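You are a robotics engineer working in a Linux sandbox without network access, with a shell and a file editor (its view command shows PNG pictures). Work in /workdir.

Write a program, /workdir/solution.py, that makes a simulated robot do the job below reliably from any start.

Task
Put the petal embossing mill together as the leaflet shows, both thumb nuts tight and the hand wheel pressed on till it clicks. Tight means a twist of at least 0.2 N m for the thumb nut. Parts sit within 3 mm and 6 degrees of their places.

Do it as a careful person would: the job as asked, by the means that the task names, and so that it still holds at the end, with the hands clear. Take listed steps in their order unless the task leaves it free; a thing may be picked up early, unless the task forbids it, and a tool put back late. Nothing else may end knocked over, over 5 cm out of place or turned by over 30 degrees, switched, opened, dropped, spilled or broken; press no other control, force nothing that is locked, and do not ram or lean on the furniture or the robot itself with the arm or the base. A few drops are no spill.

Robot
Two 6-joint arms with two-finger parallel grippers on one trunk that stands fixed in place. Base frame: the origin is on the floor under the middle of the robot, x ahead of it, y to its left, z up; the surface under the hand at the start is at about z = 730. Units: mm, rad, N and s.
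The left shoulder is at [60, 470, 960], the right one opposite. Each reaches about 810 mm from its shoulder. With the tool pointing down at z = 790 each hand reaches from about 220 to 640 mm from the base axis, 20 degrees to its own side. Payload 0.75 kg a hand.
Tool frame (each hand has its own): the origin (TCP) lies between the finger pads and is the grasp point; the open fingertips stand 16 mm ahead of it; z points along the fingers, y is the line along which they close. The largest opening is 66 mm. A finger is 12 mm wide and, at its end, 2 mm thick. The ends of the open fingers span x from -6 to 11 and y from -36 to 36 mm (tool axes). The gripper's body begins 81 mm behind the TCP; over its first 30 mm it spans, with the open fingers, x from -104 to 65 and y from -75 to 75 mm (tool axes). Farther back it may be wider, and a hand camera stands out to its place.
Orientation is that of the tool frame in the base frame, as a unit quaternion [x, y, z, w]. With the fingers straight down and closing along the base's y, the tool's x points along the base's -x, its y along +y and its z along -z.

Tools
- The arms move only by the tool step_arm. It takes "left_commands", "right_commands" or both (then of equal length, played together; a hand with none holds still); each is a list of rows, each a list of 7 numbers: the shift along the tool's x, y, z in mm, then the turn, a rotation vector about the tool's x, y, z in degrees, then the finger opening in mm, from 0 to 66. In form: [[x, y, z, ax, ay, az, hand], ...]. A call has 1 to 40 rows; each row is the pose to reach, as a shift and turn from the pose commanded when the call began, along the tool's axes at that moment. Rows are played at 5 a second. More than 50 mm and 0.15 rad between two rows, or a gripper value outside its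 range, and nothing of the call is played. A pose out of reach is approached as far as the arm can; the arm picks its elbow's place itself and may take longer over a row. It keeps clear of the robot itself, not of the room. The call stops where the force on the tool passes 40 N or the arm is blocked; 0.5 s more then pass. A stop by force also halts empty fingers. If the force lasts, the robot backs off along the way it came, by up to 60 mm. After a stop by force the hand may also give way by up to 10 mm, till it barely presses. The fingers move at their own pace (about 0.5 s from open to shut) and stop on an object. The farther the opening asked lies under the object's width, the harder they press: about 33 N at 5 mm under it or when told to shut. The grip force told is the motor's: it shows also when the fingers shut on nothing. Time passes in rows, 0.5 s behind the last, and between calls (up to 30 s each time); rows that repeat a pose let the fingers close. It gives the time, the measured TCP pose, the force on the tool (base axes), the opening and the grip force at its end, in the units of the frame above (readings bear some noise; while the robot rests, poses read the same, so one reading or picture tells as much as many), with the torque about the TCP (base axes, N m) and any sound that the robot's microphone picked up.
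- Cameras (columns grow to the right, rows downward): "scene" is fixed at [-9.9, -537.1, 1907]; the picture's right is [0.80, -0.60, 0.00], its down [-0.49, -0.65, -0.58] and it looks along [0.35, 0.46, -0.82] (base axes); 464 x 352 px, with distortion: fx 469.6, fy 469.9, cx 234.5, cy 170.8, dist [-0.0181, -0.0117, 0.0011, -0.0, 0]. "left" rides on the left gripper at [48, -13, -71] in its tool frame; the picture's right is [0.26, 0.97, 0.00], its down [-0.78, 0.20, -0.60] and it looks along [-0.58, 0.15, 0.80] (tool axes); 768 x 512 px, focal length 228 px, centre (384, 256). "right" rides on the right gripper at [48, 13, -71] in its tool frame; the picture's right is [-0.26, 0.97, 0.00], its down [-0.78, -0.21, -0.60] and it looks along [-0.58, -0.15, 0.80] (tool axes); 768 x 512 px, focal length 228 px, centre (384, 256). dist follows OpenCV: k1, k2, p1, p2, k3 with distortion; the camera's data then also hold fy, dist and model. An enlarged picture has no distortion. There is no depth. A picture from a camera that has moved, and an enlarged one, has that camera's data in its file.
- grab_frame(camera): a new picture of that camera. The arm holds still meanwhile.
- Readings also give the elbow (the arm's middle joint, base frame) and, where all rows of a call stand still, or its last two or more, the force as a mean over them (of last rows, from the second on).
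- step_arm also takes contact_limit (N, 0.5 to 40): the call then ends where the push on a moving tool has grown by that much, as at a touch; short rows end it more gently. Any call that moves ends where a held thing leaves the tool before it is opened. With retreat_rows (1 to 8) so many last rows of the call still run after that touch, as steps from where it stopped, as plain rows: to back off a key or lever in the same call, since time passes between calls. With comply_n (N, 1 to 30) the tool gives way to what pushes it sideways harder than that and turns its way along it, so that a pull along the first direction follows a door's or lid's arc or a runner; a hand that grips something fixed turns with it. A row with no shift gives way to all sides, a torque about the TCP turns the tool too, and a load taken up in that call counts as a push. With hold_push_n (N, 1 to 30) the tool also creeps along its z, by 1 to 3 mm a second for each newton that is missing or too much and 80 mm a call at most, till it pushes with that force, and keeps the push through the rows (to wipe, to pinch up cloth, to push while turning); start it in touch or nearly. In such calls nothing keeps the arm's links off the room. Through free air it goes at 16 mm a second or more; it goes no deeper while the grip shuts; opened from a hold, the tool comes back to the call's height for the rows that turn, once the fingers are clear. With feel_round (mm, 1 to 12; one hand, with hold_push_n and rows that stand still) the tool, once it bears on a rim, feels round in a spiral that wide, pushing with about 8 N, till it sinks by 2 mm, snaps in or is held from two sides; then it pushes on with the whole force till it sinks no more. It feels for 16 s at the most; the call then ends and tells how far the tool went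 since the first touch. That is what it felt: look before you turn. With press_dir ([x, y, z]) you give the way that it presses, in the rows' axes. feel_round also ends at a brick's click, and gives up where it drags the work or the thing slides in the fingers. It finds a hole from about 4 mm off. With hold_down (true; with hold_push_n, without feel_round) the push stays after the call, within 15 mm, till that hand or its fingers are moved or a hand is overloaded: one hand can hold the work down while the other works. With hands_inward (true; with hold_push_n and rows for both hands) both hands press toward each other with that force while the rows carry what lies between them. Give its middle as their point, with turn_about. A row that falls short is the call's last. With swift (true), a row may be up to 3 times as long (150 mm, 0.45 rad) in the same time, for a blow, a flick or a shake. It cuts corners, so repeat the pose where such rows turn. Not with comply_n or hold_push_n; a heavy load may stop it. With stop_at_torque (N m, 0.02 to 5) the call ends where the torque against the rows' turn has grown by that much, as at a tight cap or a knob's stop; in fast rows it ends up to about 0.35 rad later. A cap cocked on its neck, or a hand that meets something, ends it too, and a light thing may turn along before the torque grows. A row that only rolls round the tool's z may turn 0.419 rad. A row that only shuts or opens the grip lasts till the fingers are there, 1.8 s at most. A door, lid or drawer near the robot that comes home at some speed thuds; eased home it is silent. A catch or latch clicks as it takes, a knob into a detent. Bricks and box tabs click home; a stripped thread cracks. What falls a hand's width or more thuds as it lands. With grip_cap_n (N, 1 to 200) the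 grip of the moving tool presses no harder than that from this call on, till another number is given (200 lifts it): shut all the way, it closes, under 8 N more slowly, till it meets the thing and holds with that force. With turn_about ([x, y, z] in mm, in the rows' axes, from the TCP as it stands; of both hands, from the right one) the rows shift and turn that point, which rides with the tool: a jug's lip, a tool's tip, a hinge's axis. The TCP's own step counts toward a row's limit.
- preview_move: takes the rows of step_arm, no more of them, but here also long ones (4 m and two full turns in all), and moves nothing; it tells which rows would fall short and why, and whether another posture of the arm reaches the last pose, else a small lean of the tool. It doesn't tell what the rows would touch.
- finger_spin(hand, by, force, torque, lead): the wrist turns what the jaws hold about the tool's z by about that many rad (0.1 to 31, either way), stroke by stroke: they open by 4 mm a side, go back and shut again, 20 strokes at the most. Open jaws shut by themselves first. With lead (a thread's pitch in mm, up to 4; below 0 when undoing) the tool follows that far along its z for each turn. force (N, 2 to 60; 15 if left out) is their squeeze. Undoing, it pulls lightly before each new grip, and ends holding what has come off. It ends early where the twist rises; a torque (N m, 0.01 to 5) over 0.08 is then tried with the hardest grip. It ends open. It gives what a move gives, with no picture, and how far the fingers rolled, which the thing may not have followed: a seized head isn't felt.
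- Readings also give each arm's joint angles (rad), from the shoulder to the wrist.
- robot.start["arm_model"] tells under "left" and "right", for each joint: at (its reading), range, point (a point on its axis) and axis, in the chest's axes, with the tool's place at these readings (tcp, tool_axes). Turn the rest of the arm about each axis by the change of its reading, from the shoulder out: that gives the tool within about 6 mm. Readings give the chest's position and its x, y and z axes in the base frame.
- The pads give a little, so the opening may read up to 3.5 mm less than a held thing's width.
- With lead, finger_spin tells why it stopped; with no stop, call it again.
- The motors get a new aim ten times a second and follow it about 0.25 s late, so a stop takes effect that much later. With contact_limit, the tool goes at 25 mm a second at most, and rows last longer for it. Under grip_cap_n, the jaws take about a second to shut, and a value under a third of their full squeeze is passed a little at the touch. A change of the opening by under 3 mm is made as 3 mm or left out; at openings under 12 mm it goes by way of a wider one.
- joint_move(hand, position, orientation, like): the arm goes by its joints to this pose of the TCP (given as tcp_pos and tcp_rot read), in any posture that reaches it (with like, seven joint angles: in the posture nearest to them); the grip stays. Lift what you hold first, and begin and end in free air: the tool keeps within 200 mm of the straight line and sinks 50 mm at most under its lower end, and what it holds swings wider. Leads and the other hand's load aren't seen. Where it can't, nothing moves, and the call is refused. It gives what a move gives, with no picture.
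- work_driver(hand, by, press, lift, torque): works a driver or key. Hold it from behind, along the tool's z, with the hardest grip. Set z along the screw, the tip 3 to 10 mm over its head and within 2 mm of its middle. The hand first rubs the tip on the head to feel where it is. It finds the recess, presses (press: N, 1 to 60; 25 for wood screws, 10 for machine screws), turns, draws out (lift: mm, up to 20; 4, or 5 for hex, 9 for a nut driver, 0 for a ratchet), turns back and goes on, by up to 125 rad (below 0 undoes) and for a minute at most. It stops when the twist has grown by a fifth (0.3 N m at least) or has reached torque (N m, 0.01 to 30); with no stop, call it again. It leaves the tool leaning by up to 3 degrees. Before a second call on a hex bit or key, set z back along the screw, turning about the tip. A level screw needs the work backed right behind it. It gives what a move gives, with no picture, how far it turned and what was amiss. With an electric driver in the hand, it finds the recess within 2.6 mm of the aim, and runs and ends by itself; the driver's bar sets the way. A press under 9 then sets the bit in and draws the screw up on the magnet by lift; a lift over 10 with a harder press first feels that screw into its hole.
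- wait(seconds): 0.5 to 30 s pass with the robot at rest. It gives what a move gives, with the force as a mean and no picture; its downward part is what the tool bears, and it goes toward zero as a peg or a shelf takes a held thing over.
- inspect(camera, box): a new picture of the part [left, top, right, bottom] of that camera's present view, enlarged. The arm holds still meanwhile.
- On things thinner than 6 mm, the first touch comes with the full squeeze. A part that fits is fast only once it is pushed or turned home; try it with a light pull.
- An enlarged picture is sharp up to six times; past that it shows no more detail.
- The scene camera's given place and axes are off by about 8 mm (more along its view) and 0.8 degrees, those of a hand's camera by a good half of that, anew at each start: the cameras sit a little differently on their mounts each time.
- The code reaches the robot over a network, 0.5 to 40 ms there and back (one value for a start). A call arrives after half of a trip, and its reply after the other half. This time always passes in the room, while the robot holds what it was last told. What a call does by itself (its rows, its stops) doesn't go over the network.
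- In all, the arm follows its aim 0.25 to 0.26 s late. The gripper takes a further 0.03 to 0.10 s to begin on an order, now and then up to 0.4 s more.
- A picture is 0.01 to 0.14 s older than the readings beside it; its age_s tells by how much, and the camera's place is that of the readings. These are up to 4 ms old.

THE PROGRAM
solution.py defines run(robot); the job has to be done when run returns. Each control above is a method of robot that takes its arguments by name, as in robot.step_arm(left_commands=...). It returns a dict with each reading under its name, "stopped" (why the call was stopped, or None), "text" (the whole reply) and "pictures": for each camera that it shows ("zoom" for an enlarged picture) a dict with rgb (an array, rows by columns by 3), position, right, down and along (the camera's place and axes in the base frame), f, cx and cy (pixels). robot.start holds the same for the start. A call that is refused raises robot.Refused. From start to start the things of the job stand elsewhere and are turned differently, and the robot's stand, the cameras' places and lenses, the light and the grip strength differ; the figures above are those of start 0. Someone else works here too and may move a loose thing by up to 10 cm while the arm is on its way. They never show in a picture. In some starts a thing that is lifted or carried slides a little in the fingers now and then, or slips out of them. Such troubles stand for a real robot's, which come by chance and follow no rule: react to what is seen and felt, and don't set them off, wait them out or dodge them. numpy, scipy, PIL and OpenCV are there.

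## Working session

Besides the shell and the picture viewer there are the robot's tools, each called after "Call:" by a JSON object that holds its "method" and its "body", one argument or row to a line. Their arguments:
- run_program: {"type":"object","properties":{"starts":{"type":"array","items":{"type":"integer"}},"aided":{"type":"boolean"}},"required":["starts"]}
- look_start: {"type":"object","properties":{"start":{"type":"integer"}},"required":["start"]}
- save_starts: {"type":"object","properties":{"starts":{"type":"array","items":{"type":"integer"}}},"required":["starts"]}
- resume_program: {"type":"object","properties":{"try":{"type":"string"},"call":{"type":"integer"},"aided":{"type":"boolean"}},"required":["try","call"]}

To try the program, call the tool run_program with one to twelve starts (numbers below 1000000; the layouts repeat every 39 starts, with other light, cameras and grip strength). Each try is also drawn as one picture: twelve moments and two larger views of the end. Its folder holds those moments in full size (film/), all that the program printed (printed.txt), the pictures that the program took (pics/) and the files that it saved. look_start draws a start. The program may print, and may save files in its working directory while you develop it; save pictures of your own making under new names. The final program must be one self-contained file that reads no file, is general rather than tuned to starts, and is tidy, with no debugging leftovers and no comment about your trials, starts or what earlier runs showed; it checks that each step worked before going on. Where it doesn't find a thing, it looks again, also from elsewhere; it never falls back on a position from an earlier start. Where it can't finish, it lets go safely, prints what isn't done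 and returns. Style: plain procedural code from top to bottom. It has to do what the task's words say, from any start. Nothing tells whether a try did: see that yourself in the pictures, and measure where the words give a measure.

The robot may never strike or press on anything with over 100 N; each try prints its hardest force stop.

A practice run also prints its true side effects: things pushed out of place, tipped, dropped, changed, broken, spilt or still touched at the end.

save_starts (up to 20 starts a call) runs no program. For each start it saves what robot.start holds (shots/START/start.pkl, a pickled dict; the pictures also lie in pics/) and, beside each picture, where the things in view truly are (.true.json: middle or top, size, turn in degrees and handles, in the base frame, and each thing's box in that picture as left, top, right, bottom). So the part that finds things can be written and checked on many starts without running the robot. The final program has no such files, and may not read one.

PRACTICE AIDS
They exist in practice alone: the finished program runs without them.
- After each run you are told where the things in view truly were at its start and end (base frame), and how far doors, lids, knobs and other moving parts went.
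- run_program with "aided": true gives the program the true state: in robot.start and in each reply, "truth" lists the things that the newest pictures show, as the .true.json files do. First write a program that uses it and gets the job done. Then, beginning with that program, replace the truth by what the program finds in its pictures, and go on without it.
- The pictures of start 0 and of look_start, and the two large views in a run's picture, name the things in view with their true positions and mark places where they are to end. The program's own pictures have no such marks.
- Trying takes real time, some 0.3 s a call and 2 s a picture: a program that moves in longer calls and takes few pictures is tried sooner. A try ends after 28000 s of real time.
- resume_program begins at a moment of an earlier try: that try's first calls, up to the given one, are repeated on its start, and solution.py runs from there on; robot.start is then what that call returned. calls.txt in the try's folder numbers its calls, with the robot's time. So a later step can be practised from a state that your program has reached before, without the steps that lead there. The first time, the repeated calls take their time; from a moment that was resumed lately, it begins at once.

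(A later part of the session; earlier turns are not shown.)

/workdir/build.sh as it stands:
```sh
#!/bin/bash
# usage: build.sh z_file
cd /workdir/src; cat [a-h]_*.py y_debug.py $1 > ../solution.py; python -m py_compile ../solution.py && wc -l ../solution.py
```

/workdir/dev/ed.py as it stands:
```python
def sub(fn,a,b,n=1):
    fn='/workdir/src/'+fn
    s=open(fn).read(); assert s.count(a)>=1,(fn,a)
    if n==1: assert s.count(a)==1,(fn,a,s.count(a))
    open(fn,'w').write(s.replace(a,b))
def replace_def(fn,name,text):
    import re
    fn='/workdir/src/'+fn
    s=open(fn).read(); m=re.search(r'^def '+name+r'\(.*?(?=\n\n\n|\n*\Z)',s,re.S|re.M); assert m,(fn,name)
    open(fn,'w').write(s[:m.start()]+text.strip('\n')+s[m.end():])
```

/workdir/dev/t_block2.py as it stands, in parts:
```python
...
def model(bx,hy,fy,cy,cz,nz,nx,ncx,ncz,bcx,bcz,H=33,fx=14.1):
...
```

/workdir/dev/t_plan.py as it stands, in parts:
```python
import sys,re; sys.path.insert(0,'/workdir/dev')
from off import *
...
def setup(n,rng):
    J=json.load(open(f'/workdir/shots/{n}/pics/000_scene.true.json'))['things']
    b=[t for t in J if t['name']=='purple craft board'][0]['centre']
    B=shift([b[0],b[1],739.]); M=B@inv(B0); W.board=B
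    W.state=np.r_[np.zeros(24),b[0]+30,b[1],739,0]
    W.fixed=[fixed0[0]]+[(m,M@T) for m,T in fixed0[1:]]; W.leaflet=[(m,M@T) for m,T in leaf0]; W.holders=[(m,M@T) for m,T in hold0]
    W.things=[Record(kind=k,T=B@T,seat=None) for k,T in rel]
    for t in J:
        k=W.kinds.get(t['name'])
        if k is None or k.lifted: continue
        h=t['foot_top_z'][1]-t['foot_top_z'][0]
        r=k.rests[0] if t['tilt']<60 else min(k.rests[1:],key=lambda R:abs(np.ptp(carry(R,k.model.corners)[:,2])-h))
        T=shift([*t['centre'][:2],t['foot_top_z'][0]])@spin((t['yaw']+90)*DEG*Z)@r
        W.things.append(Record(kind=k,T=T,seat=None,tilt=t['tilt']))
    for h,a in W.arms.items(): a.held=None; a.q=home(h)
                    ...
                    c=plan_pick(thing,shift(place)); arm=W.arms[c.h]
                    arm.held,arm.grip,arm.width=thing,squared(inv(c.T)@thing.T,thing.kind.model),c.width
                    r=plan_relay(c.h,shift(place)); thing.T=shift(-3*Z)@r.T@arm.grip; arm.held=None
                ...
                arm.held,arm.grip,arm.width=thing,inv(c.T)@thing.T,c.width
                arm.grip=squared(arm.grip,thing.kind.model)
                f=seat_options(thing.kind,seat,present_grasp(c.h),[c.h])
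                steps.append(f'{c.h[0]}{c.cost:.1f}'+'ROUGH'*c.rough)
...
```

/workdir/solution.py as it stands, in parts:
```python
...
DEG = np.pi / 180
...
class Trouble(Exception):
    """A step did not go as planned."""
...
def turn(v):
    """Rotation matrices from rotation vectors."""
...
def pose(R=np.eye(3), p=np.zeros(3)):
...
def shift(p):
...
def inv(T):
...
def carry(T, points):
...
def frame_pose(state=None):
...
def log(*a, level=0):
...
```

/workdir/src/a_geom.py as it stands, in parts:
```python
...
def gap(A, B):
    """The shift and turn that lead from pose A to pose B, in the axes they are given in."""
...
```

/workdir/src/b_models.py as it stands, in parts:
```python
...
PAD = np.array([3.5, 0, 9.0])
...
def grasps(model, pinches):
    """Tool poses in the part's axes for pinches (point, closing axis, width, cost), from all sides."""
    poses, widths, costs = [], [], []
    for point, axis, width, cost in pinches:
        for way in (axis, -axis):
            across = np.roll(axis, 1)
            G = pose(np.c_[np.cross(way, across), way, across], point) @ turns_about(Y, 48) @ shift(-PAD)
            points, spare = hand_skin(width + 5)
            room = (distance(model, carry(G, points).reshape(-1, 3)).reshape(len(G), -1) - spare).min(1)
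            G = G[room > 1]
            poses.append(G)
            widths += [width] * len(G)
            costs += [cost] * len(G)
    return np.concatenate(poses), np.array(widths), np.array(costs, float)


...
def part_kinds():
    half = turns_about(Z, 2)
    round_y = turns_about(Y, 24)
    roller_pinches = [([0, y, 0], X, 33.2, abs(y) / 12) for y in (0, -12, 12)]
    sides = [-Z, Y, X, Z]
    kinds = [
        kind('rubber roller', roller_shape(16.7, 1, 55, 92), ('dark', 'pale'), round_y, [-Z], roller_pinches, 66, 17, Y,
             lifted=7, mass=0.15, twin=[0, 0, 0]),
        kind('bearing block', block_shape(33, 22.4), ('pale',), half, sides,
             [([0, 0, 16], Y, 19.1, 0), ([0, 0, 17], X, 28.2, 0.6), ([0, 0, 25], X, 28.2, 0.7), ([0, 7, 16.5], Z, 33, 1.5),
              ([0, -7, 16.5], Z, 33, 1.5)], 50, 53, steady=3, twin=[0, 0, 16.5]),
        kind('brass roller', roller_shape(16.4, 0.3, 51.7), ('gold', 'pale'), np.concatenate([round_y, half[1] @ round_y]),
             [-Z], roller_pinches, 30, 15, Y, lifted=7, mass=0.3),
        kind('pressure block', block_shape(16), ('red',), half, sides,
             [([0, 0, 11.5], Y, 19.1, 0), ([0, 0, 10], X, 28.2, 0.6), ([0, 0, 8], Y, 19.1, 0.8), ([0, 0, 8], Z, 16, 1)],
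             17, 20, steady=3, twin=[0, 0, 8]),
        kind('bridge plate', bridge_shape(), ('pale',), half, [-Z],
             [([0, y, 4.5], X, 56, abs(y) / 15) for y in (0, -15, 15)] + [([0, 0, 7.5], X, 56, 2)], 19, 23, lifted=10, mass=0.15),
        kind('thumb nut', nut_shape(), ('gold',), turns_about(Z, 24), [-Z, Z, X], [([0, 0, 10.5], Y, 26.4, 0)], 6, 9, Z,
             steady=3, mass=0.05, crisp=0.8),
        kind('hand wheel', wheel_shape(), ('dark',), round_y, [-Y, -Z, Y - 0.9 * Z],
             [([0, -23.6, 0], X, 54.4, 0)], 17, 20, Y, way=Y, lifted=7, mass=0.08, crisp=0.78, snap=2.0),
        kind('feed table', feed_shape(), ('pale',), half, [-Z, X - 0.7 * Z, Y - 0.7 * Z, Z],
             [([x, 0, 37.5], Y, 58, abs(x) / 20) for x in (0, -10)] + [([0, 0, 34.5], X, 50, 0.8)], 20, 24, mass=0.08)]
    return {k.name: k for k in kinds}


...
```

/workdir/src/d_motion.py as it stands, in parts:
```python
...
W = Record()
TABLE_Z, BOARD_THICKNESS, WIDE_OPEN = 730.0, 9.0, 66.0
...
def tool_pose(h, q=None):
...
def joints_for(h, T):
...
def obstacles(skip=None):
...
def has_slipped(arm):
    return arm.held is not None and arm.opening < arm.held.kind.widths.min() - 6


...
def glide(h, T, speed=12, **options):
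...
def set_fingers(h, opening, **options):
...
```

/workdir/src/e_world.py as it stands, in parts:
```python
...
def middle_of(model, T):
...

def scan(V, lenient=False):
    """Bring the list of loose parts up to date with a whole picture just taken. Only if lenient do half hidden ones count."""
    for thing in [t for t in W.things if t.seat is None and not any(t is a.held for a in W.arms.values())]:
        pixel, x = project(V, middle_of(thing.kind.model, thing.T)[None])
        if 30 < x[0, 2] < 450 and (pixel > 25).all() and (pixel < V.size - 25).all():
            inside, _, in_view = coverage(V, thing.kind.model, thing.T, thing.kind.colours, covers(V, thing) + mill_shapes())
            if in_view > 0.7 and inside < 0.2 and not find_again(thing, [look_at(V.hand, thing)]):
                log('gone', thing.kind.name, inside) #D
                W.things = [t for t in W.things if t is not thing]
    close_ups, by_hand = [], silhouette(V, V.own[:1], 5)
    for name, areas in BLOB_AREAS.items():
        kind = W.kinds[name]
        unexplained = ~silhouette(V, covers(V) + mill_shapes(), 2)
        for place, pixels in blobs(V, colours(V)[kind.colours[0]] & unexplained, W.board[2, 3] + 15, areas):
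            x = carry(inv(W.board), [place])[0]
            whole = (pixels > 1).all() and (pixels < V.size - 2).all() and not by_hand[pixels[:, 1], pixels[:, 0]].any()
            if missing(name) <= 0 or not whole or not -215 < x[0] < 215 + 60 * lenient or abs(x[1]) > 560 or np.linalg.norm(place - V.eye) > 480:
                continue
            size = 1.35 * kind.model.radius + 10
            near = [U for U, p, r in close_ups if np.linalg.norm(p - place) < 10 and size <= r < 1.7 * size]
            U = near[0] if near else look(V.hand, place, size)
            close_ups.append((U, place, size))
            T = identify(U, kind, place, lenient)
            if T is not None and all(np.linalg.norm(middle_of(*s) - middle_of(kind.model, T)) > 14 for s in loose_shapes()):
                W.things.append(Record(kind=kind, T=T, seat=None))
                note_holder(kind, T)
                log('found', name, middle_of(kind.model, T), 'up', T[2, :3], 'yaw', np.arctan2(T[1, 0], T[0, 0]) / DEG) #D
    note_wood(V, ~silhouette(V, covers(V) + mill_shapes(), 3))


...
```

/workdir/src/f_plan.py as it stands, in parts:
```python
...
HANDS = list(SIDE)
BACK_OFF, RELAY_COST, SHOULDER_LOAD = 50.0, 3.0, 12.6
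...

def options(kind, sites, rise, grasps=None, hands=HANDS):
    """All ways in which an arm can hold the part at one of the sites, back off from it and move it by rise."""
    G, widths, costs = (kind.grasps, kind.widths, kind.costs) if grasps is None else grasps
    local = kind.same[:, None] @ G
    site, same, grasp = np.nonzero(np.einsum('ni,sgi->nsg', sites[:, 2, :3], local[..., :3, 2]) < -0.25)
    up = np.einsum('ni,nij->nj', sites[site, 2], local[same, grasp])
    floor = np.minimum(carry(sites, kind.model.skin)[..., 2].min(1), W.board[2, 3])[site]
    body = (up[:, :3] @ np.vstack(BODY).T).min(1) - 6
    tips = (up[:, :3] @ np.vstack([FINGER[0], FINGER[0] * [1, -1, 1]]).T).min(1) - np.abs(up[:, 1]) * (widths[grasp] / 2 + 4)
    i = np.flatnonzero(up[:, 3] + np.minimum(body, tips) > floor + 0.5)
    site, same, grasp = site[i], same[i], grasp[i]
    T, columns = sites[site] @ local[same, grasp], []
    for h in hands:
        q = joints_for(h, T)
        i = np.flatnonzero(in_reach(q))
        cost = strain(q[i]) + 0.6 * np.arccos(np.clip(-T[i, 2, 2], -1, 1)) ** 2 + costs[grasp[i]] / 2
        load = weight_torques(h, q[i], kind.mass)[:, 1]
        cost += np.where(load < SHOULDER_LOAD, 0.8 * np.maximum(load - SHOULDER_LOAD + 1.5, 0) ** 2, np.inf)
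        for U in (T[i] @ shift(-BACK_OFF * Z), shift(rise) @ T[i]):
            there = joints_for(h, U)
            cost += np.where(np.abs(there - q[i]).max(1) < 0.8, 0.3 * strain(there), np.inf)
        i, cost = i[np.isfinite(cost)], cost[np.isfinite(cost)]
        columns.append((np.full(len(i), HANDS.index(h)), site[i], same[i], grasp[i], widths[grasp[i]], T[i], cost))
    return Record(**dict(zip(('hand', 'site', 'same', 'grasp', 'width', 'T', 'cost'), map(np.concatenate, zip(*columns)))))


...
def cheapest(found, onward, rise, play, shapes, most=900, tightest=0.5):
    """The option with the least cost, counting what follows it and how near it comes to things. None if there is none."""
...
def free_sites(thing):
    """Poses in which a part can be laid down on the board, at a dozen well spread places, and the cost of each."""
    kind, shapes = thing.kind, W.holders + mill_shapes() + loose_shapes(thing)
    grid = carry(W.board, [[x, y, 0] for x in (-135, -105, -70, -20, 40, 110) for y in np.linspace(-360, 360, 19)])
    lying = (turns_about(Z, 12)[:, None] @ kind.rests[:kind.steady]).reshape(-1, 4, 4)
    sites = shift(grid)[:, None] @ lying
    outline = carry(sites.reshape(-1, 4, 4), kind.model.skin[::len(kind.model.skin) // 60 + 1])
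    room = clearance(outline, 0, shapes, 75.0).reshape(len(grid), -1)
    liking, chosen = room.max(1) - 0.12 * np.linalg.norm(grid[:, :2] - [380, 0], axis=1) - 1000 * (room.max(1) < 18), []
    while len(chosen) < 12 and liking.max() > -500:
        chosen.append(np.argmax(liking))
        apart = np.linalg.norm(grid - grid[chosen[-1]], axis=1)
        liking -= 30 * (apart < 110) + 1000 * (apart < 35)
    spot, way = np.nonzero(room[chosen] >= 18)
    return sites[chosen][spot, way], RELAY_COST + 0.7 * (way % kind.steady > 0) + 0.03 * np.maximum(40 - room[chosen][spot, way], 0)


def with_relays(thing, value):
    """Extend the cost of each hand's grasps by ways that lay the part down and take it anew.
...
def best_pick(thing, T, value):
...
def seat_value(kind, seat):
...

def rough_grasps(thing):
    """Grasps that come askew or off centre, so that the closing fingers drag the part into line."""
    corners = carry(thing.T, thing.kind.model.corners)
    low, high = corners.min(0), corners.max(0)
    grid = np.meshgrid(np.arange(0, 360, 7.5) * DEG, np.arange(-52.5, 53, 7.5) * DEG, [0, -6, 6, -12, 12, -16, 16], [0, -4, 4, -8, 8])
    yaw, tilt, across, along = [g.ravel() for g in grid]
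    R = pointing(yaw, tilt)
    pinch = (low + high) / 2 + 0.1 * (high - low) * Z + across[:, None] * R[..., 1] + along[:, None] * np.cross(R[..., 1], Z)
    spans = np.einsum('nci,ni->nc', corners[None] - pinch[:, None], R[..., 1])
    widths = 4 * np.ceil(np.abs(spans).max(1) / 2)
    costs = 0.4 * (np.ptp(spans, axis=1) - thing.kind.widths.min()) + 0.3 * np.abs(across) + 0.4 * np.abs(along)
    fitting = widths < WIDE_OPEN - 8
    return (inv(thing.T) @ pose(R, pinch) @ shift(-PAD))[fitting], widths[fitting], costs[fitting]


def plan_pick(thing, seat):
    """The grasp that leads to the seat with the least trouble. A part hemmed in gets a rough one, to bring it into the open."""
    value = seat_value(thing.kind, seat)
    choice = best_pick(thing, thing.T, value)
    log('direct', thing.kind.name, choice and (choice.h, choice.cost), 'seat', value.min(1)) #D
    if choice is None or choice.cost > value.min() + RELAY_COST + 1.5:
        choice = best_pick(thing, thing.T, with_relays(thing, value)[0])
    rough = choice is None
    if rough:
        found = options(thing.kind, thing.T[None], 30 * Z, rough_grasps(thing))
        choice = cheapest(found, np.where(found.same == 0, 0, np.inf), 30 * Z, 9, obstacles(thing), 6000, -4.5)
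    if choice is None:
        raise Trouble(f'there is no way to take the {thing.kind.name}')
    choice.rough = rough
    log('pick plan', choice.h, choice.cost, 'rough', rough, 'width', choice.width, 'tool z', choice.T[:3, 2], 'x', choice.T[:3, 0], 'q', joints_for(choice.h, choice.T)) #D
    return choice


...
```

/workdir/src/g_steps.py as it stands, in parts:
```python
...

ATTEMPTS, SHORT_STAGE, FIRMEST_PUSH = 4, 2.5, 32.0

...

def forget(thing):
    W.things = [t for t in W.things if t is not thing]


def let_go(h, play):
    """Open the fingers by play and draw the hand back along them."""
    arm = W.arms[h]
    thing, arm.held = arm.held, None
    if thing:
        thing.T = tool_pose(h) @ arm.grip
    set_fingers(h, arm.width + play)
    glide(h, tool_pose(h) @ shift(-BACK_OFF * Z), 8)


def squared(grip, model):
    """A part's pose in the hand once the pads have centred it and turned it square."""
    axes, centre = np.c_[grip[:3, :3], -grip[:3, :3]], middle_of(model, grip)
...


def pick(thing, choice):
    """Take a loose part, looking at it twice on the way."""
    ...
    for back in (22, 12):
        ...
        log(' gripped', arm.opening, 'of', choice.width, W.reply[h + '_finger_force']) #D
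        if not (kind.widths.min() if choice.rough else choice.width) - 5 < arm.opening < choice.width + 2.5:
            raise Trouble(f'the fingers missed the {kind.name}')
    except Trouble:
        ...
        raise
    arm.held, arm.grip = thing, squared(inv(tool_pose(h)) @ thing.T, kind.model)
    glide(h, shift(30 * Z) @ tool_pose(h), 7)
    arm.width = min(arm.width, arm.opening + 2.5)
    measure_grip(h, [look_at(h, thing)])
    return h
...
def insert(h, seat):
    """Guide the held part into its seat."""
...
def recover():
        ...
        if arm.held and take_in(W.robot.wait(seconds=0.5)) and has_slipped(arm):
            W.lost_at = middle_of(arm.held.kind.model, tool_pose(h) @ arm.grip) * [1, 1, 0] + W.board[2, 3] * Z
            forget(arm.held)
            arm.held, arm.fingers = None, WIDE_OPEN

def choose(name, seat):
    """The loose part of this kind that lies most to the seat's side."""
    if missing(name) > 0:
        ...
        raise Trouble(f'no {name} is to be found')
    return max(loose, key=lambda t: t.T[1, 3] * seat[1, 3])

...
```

```bash
cd /workdir; cat > /tmp/e3.py <<'EOF'
import sys; sys.path.insert(0,'/workdir/dev')
from ed import *
replace_def('f_plan.py','rough_grasps','''
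def rough_pick(thing):
    """A grasp that comes askew or off centre, so that the closing fingers drag the part into a proper one. None if there is none."""
    kind = thing.kind
    pads = (thing.T @ kind.same[:, None] @ kind.grasps @ shift(PAD)).reshape(-1, 4, 4)
    level = np.flatnonzero((np.abs(pads[:, 2, 1]) < 0.45) & (pads[:, 2, 2] < -0.35))
    grid = np.meshgrid(level[::len(level) // 200 + 1], np.arange(-45, 46, 7.5), [0, -6, 6, -12, 12], [0, -5, 5])
    proper, yaw, across, along = [g.ravel() for g in grid]
    R, final = turn(np.outer(yaw * DEG, Z)) @ pads[proper, :3, :3], kind.widths[proper % len(kind.widths)]
    held = shift(along[:, None] * np.cross(pads[proper, :3, 1], Z)) @ pads[proper]
    G = inv(thing.T) @ pose(R, held[:, :3, 3] + across[:, None] * R[..., 1]) @ shift(-PAD)
    spans = []
    for U in np.array_split(inv(G), 40):
        x, y, z = np.moveaxis(carry(U, kind.model.skin), -1, 0)
        spans.append((np.abs(y) * ((z < 15) & (np.abs(x - 3) < 12 - 0.3 * z) & (np.abs(y) < 42))).max(1))
    widths = 4 * np.ceil(np.maximum(np.concatenate(spans), final / 2 + np.abs(across)) / 2)
    costs = np.where(widths < WIDE_OPEN - 8, 0.1 * np.abs(yaw) + 0.3 * np.abs(across) + 0.3 * np.abs(along), np.inf)
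    found = options(kind, thing.T[None], 30 * Z, (G, widths, costs), same=np.eye(4)[None])
    choice = cheapest(found, 0, 30 * Z, 9, obstacles(thing), 6000, -4.5)
    if choice:
        choice.rough, choice.final, choice.grip = True, final[choice.grasp], inv(held[choice.grasp] @ shift(-PAD)) @ thing.T
    return choice
''')
replace_def('f_plan.py','plan_pick','''
def plan_pick(thing, seat):
    """The grasp that leads to the seat with the least trouble. A part hemmed in gets a rough one, to bring it into the open."""
    value = seat_value(thing.kind, seat)
    choice = best_pick(thing, thing.T, value)
    log('direct', thing.kind.name, choice and (choice.h, choice.cost), 'seat', value.min(1)) #D
    if choice is None or choice.cost > value.min() + RELAY_COST + 1.5:
        choice = best_pick(thing, thing.T, with_relays(thing, value)[0])
    if choice:
        choice.rough, choice.final = False, choice.width
    choice = choice or rough_pick(thing)
    if choice is None:
        raise Trouble(f'there is no way to take the {thing.kind.name}')
    log('pick plan', choice.h, choice.cost, 'rough', choice.rough, 'width', choice.width, 'tool z', choice.T[:3, 2], 'x', choice.T[:3, 0], 'q', joints_for(choice.h, choice.T)) #D
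    return choice
''')
sub('f_plan.py','def options(kind, sites, rise, grasps=None, hands=HANDS):','def options(kind, sites, rise, grasps=None, hands=HANDS, same=None):')
sub('f_plan.py','    local = kind.same[:, None] @ G\n','    local = (kind.same if same is None else same)[:, None] @ G\n')
sub('f_plan.py','''    site, same, grasp = np.nonzero(np.einsum('ni,sgi->nsg', sites[:, 2, :3], local[..., :3, 2]) < -0.25)''',
'''    site, same, grasp = np.nonzero((np.einsum('ni,sgi->nsg', sites[:, 2, :3], local[..., :3, 2]) < -0.25) & np.isfinite(costs))''')
sub('b_models.py','''[([0, 0, 34.5], X, 50, 0.8)], 20, 24, mass=0.08)]''','''[([0, 0, 34.5], X, 50, 0.8)]
             + [([15, y, 41.8], Y, 2.3, np.inf) for y in (-27.9, 27.9)], 20, 24, mass=0.08)]''')
sub('b_models.py','''    """Tool poses in the part's axes for pinches (point, closing axis, width, cost), from all sides."""''',
'''    """Tool poses in the part's axes for pinches (point, closing axis, width, cost), from all sides.

    A pinch of endless cost serves only to fetch a part that is hemmed in.
    """''')
sub('b_models.py','            G = G[room > 1]\n','            G = G[room > min(1, width / 12)]\n')
s=open('/workdir/src/g_steps.py').read()
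a=s.index('def squared'); b=s.index('def pick(')
open('/workdir/src/g_steps.py','w').write(s[:a]+s[b:])
sub('g_steps.py','''        if not (kind.widths.min() if choice.rough else choice.width) - 5 < arm.opening < choice.width + 2.5:
''','''        if not choice.final - 5 < arm.opening < choice.width + 2.5:
''')
sub('g_steps.py','''    arm.held, arm.grip = thing, squared(inv(tool_pose(h)) @ thing.T, kind.model)
    glide(h, shift(30 * Z) @ tool_pose(h), 7)
    arm.width = min(arm.width, arm.opening + 2.5)
''','''    grip = inv(tool_pose(h)) @ thing.T
    centred = shift(-carry(grip @ hold, [PAD])[0, 1] * Y) @ grip
    arm.held, arm.width, arm.grip = thing, choice.final, choice.grip if choice.rough else centred
    glide(h, shift(30 * Z) @ tool_pose(h), 7)
''')
sub('d_motion.py','arm.opening < arm.held.kind.widths.min() - 6','arm.opening < arm.width - 6')
sub('g_steps.py','    set_fingers(h, arm.width + play)\n','    set_fingers(h, max(arm.width, arm.opening if thing else 0) + play)\n')
s=open('/workdir/dev/t_plan.py').read()
s=s.replace("                arm.grip=squared(arm.grip,thing.kind.model)\n","                if c.rough: arm.grip,arm.width=c.grip,c.final\n")
s=s.replace("thing,squared(inv(c.T)@thing.T,thing.kind.model),c.width","thing,c.grip if c.rough else inv(c.T)@thing.T,c.final")
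s=s.replace("t['foot_top_z'][0]])@spin","max(730,t['foot_top_z'][0])])@spin")
open('/workdir/dev/t_plan.py','w').write(s)
EOF
python /tmp/e3.py; ./build.sh z_test2.py; python - <<'EOF'
import sys; sys.path.insert(0,'/workdir')
from solution import *
for k in part_kinds().values(): print(k.name,len(k.grasps),np.isinf(k.costs).sum())
EOF
(timeout 500 python -u dev/t_plan.py 14 5 0 2  2>/tmp/e1.txt > /tmp/p3.txt & timeout 500 python -u dev/t_plan.py 18 4 16 3 10 2>/dev/null > /tmp/p2.txt; wait); cat /tmp/p3.txt /tmp/p2.txt; tail -5 /tmp/e1.txt
```

```text
2004 ../solution.py
rubber roller 244 0
bearing block 480 0
brass roller 272 0
pressure block 384 0
bridge plate 328 0
thumb nut 96 0
hand wheel 96 0
feed table 302 14
14 [510.  30.] 47s OUT FAIL there is no way to take the feed table | rubb:l1.3,>0.4/21d | bear:l0.6,>0.6/15d | bear:l4.0,>2.3/52d | bras:r2.4,>1.6/41d | pres:l1.6,>1.3/15d | pres:r13.3,r8.7,r1.9,>1.9/75d | brid:l1.0,>0.5/37d | thum:r3.9,l1.2,>0.2/23d | thum:r1.1,>0.4/22d | hand:r0.4,>0.2/21d | feed:FAIL there is no way to take the feed table at [608.  77.] tilt 0
5 [460.  30.] 41s OUT pres l9.8 True to [410. 270.] | rubb:l1.0,>0.3/21d | bear:l0.9,>0.6/23d | bear:r0.9,>0.6/23d | bras:r1.6,>0.8/37d | pres:l1.2,>1.0/7d | pres:l3.2,>2.2/38d | brid:l0.5,>0.3/22d | thum:l0.8,>0.1/7d | thum:r0.9,>0.3/15d | hand:r0.4,>0.2/21d | feed:r2.8,>1.4/15d
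0 [560.  30.] 23s OUT pres r2.9 True to [ 395. -130.] | rubb:l2.2,>1.5/33d | bear:l7.2,l1.2,>0.8/30d | bear:r2.2,>1.7/38d | bras:r5.5,>4.4/60d | pres:l2.6,>1.9/22d | pres:r3.1,>2.4/37d | brid:l3.3,>2.1/45d | thum:l1.4,>0.5/30d | thum:r1.4,>0.6/30d | hand:r0.6,>0.3/33d | feed:l0.8,>0.5/30d
2 [410.  30.] 47s OUT bear l3.2 True to [360. 406.] | OUT pres l2.7 True to [360. 270.] | rubb:l0.8,>0.3/17d | bear:l1.8,>1.4/52d | bear:r0.8,>0.5/15d | bras:r1.2,>0.4/27d | pres:l1.0,>0.8/nand | pres:r2.0,>1.2/15d | brid:l0.3,>0.2/7d | thum:l0.5,>0.0/nand | thum:r1.3,>0.3/22d | hand:r0.4,>0.1/21d | feed:r0.5,>0.4/15d
18 [510.  80.] 48s OUT FAIL there is no way to take the feed table | rubb:l1.0,>0.3/21d | bear:l0.6,>0.4/8d | bear:r7.7,l2.1,>1.2/45d | bras:r5.2,l2.0,>0.7/33d | pres:l1.4,>1.0/8d | pres:r5.5,>3.3/38d | brid:l0.6,>0.4/22d | thum:l1.1,>0.3/8d | thum:l1.3,>0.3/23d | hand:r0.5,>0.3/33d | feed:FAIL there is no way to take the feed table at [629.  57.] tilt 0
4 [410. 180.] 62s OUT pres l4.1 True to [360. 492.] | rubb:l0.7,>0.1/17d | bear:l0.6,>0.4/8d | bear:l0.5,>0.4/8d | bras:l1.9,>0.3/33d | pres:l8.7,l2.5,>2.4/68d | pres:r4.2,l1.2,>0.8/nand | brid:l0.2,>0.1/nand | thum:l1.1,>0.1/22d | thum:l0.5,>0.0/nand | hand:r0.6,>0.4/33d | feed:l4.1,>0.8/45d
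16 [410. 130.] 49s OUT pres l3.2 True to [245.  10.] | rubb:l0.7,>0.1/17d | bear:l0.4,>0.4/7d | bear:l0.9,>0.6/23d | bras:r3.6,>2.7/47d | pres:l1.7,>0.9/8d | pres:l1.2,>0.9/0d | brid:l0.2,>0.1/nand | thum:l0.4,>0.0/0d | thum:r1.4,>0.5/30d | hand:r0.4,>0.1/21d | feed:r3.4,l0.4,>0.2/15d
3 [510.  30.] 15s OUT pres r3.0 True to [345. 110.] | rubb:l1.1,>0.4/21d | bear:l1.6,>0.8/15d | bear:r1.5,>1.1/30d | bras:r2.4,>1.6/41d | pres:l1.7,>1.3/15d | pres:r2.5,>1.6/37d | brid:l1.0,>0.5/37d | thum:l1.2,>0.2/23d | thum:r1.2,>0.2/23d | hand:r0.4,>0.2/21d | feed:r1.2,>0.8/37d
10 [410.  30.] 28s rubb:l0.8,>0.3/17d | bear:l0.6,>0.5/15d | bear:r10.3,r2.0,>1.8/68d | bras:r1.2,>0.4/27d | pres:l1.1,>0.8/0d | pres:r2.8ROUGH,r1.3,>1.1/8d | brid:l0.3,>0.2/7d | thum:l0.5,>0.0/0d | thum:r0.7,>0.2/8d | hand:r0.4,>0.1/21d | feed:r1.2,>0.3/22d
/workdir/dev/t_plan.py:47: RuntimeWarning: invalid value encountered in arccos
  i=np.argmin(f.cost); steps.append(f'>{f.cost[i]:.1f}/{np.arccos(-f.T[i,2,2])/DEG:.0f}d'); arm.held=None; break
```

```bash
cd /workdir; cat > /tmp/e3.py <<'EOF'
import sys; sys.path.insert(0,'/workdir/dev')
from ed import *
sub('b_models.py','[([15, y, 41.8], Y, 2.3, np.inf) for y in (-27.9, 27.9)]','[([16, y, 44.6], Y, 2.3, np.inf) for y in (-27.9, 27.9)]')
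sub('b_models.py','            G = G[room > min(1, width / 12)]\n','            G = G[room > 1]\n')
EOF
python /tmp/e3.py; ./build.sh z_test2.py; cd dev; cat > t_l14.py <<'EOF'
from t_plan import *
S.log=lambda *a,**k:None
print([(k.name,len(k.grasps),np.isinf(k.costs).sum()) for k in W.kinds.values()])
for n,name,x in ((14,'feed table',600),(18,'feed table',600),(5,'pressure block',540)):
    setup(n,None); t0=time.time()
    th=[t for t in W.things if t.kind.name==name and t.T[0,3]>x][0]
    c=rough_pick(th); print(n,time.time()-t0)
    if c: print(c.h,c.cost,c.width,c.final,c.T[:3,2],(inv(th.T)@c.T@shift(PAD))[:3,3],(inv(c.grip)@shift(PAD))[:3,3],gap(c.T@c.grip,th.T)[3:]/DEG)
EOF
python t_l14.py
```

```text
2004 ../solution.py
[('rubber roller', 244, np.int64(0)), ('bearing block', 480, np.int64(0)), ('brass roller', 272, np.int64(0)), ('pressure block', 384, np.int64(0)), ('bridge plate', 328, np.int64(0)), ('thumb nut', 96, np.int64(0)), ('hand wheel', 96, np.int64(0)), ('feed table', 376, np.int64(88))]
14 0.843656063079834
left 2.877169300894317 16.0 2.3 [ 0.4  -0.59 -0.71] [ 16.  -27.9  44.6] [ 16.  -27.9  44.6] [-0.  0. 45.]
18 1.8874537944793701
left 5.459397011637918 16.0 2.3 [ 0.4  -0.46 -0.79] [-16.  -27.9  44.6] [-16.  -27.9  44.6] [-0.  0. 30.]
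5 2.094329833984375
left 9.776248989636576 32.0 19.1 [ 0.15 -0.35 -0.92] [-0.  -0.  11.5] [-0.  -0.  11.5] [ 0.   0.  22.5]
```

```bash
cd /workdir; cat > /tmp/e3.py <<'EOF'
import sys; sys.path.insert(0,'/workdir/dev')
from ed import *
sub('f_plan.py','30 * Z, 9, obstacles(thing), 6000, -4.5)','30 * Z, 12, obstacles(thing), 6000, -4.5)')
sub('f_plan.py','''    """Poses in which a part can be laid down on the board, at a dozen well spread places, and the cost of each."""''',
'''    """Poses in which a part can be laid down, and the cost of each: at a dozen places on the board, or at worst where it was."""''')
sub('f_plan.py','''    return sites[chosen][spot, way], RELAY_COST + 0.7 * (way % kind.steady > 0) + 0.03 * np.maximum(40 - room[chosen][spot, way], 0)
''','''    costs = RELAY_COST + 0.7 * (way % kind.steady > 0) + 0.03 * np.maximum(40 - room[chosen][spot, way], 0)
    return np.concatenate([sites[chosen][spot, way], thing.T[None]]), np.r_[costs, 40]
''')
sub('g_steps.py','''def forget(thing):
    W.things = [t for t in W.things if t is not thing]
''','''def forget(thing, T):
    """Strike a part from the list, to be looked for first where it was last thought to be."""
    W.things = [t for t in W.things if t is not thing]
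    W.lost_at = middle_of(thing.kind.model, T) * [1, 1, 0] + W.board[2, 3] * Z
''')
sub('g_steps.py','            forget(thing)\n','            forget(thing, thing.T)\n')
sub('g_steps.py','''            W.lost_at = middle_of(arm.held.kind.model, tool_pose(h) @ arm.grip) * [1, 1, 0] + W.board[2, 3] * Z
            forget(arm.held)
''','''            forget(arm.held, tool_pose(h) @ arm.grip)
''')
sub('f_plan.py','''    if choice is None:
        raise Trouble(f'there is no way to take the {thing.kind.name}')
''','''    if choice is None:
        forget(thing, thing.T)
        raise Trouble(f'there is no way to take the {thing.kind.name}')
''')
s=open('/workdir/src/g_steps.py').read()
a=s.index('def forget'); b=s.index('def let_go(')
f=s[a:b]
open('/workdir/src/g_steps.py','w').write(s[:a]+s[b:])
sub('e_world.py','def scan(V, lenient=False):',f+'def scan(V, lenient=False):')
sub('e_world.py','                W.things = [t for t in W.things if t is not thing]\n','                forget(thing, thing.T)\n')
sub('g_steps.py','''    """The loose part of this kind that lies most to the seat's side."""''','''    """The loose part of this kind that is stuck in the seat, else the one that lies most to the seat's side."""''')
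sub('g_steps.py','''key=lambda t: t.T[1, 3] * seat[1, 3])''','''key=lambda t: (np.linalg.norm(gap(frame_pose() @ seat, t.T)[:3]) < 45, t.T[1, 3] * seat[1, 3]))''')
sub('g_steps.py','ATTEMPTS, SHORT_STAGE, FIRMEST_PUSH = 4,','ATTEMPTS, SHORT_STAGE, FIRMEST_PUSH = 5,')
EOF
python /tmp/e3.py; ./build.sh z_test2.py; grep -n "ATTEMPTS, S" solution.py; cd dev; python t_l14.py; timeout 300 python t_plan.py 1 2>&1 | tail -1
```

```text
2007 ../solution.py
1518:ATTEMPTS, SHORT_STAGE, FIRMEST_PUSH = 5, 2.5, 32.0
[('rubber roller', 244, np.int64(0)), ('bearing block', 480, np.int64(0)), ('brass roller', 272, np.int64(0)), ('pressure block', 384, np.int64(0)), ('bridge plate', 328, np.int64(0)), ('thumb nut', 96, np.int64(0)), ('hand wheel', 96, np.int64(0)), ('feed table', 376, np.int64(88))]
14 0.8847537040710449
left 2.881644525810462 16.0 2.3 [ 0.4  -0.59 -0.71] [ 16.  -27.9  44.6] [ 16.  -27.9  44.6] [-0.  0. 45.]
18 2.254884719848633
left 5.459397011637918 16.0 2.3 [ 0.4  -0.46 -0.79] [-16.  -27.9  44.6] [-16.  -27.9  44.6] [-0.  0. 30.]
5 2.2474265098571777
left 9.776248989636576 32.0 19.1 [ 0.15 -0.35 -0.92] [-0.  -0.  11.5] [-0.  -0.  11.5] [ 0.   0.  22.5]
1 [510.  80.] 27s rubb:l1.0,>0.3/21d | bear:l0.5,>0.4/8d | bear:l8.5,l2.1,>2.0/75d | bras:r4.5,l0.4,>0.3/31d | pres:l1.3,>1.0/8d | pres:r5.4,>3.3/38d | brid:l0.6,>0.4/22d | thum:l1.0,>0.1/15d | thum:l1.4,>0.3/23d | hand:r0.5,>0.3/33d | feed:r4.4,l0.3,>0.2/15d
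```

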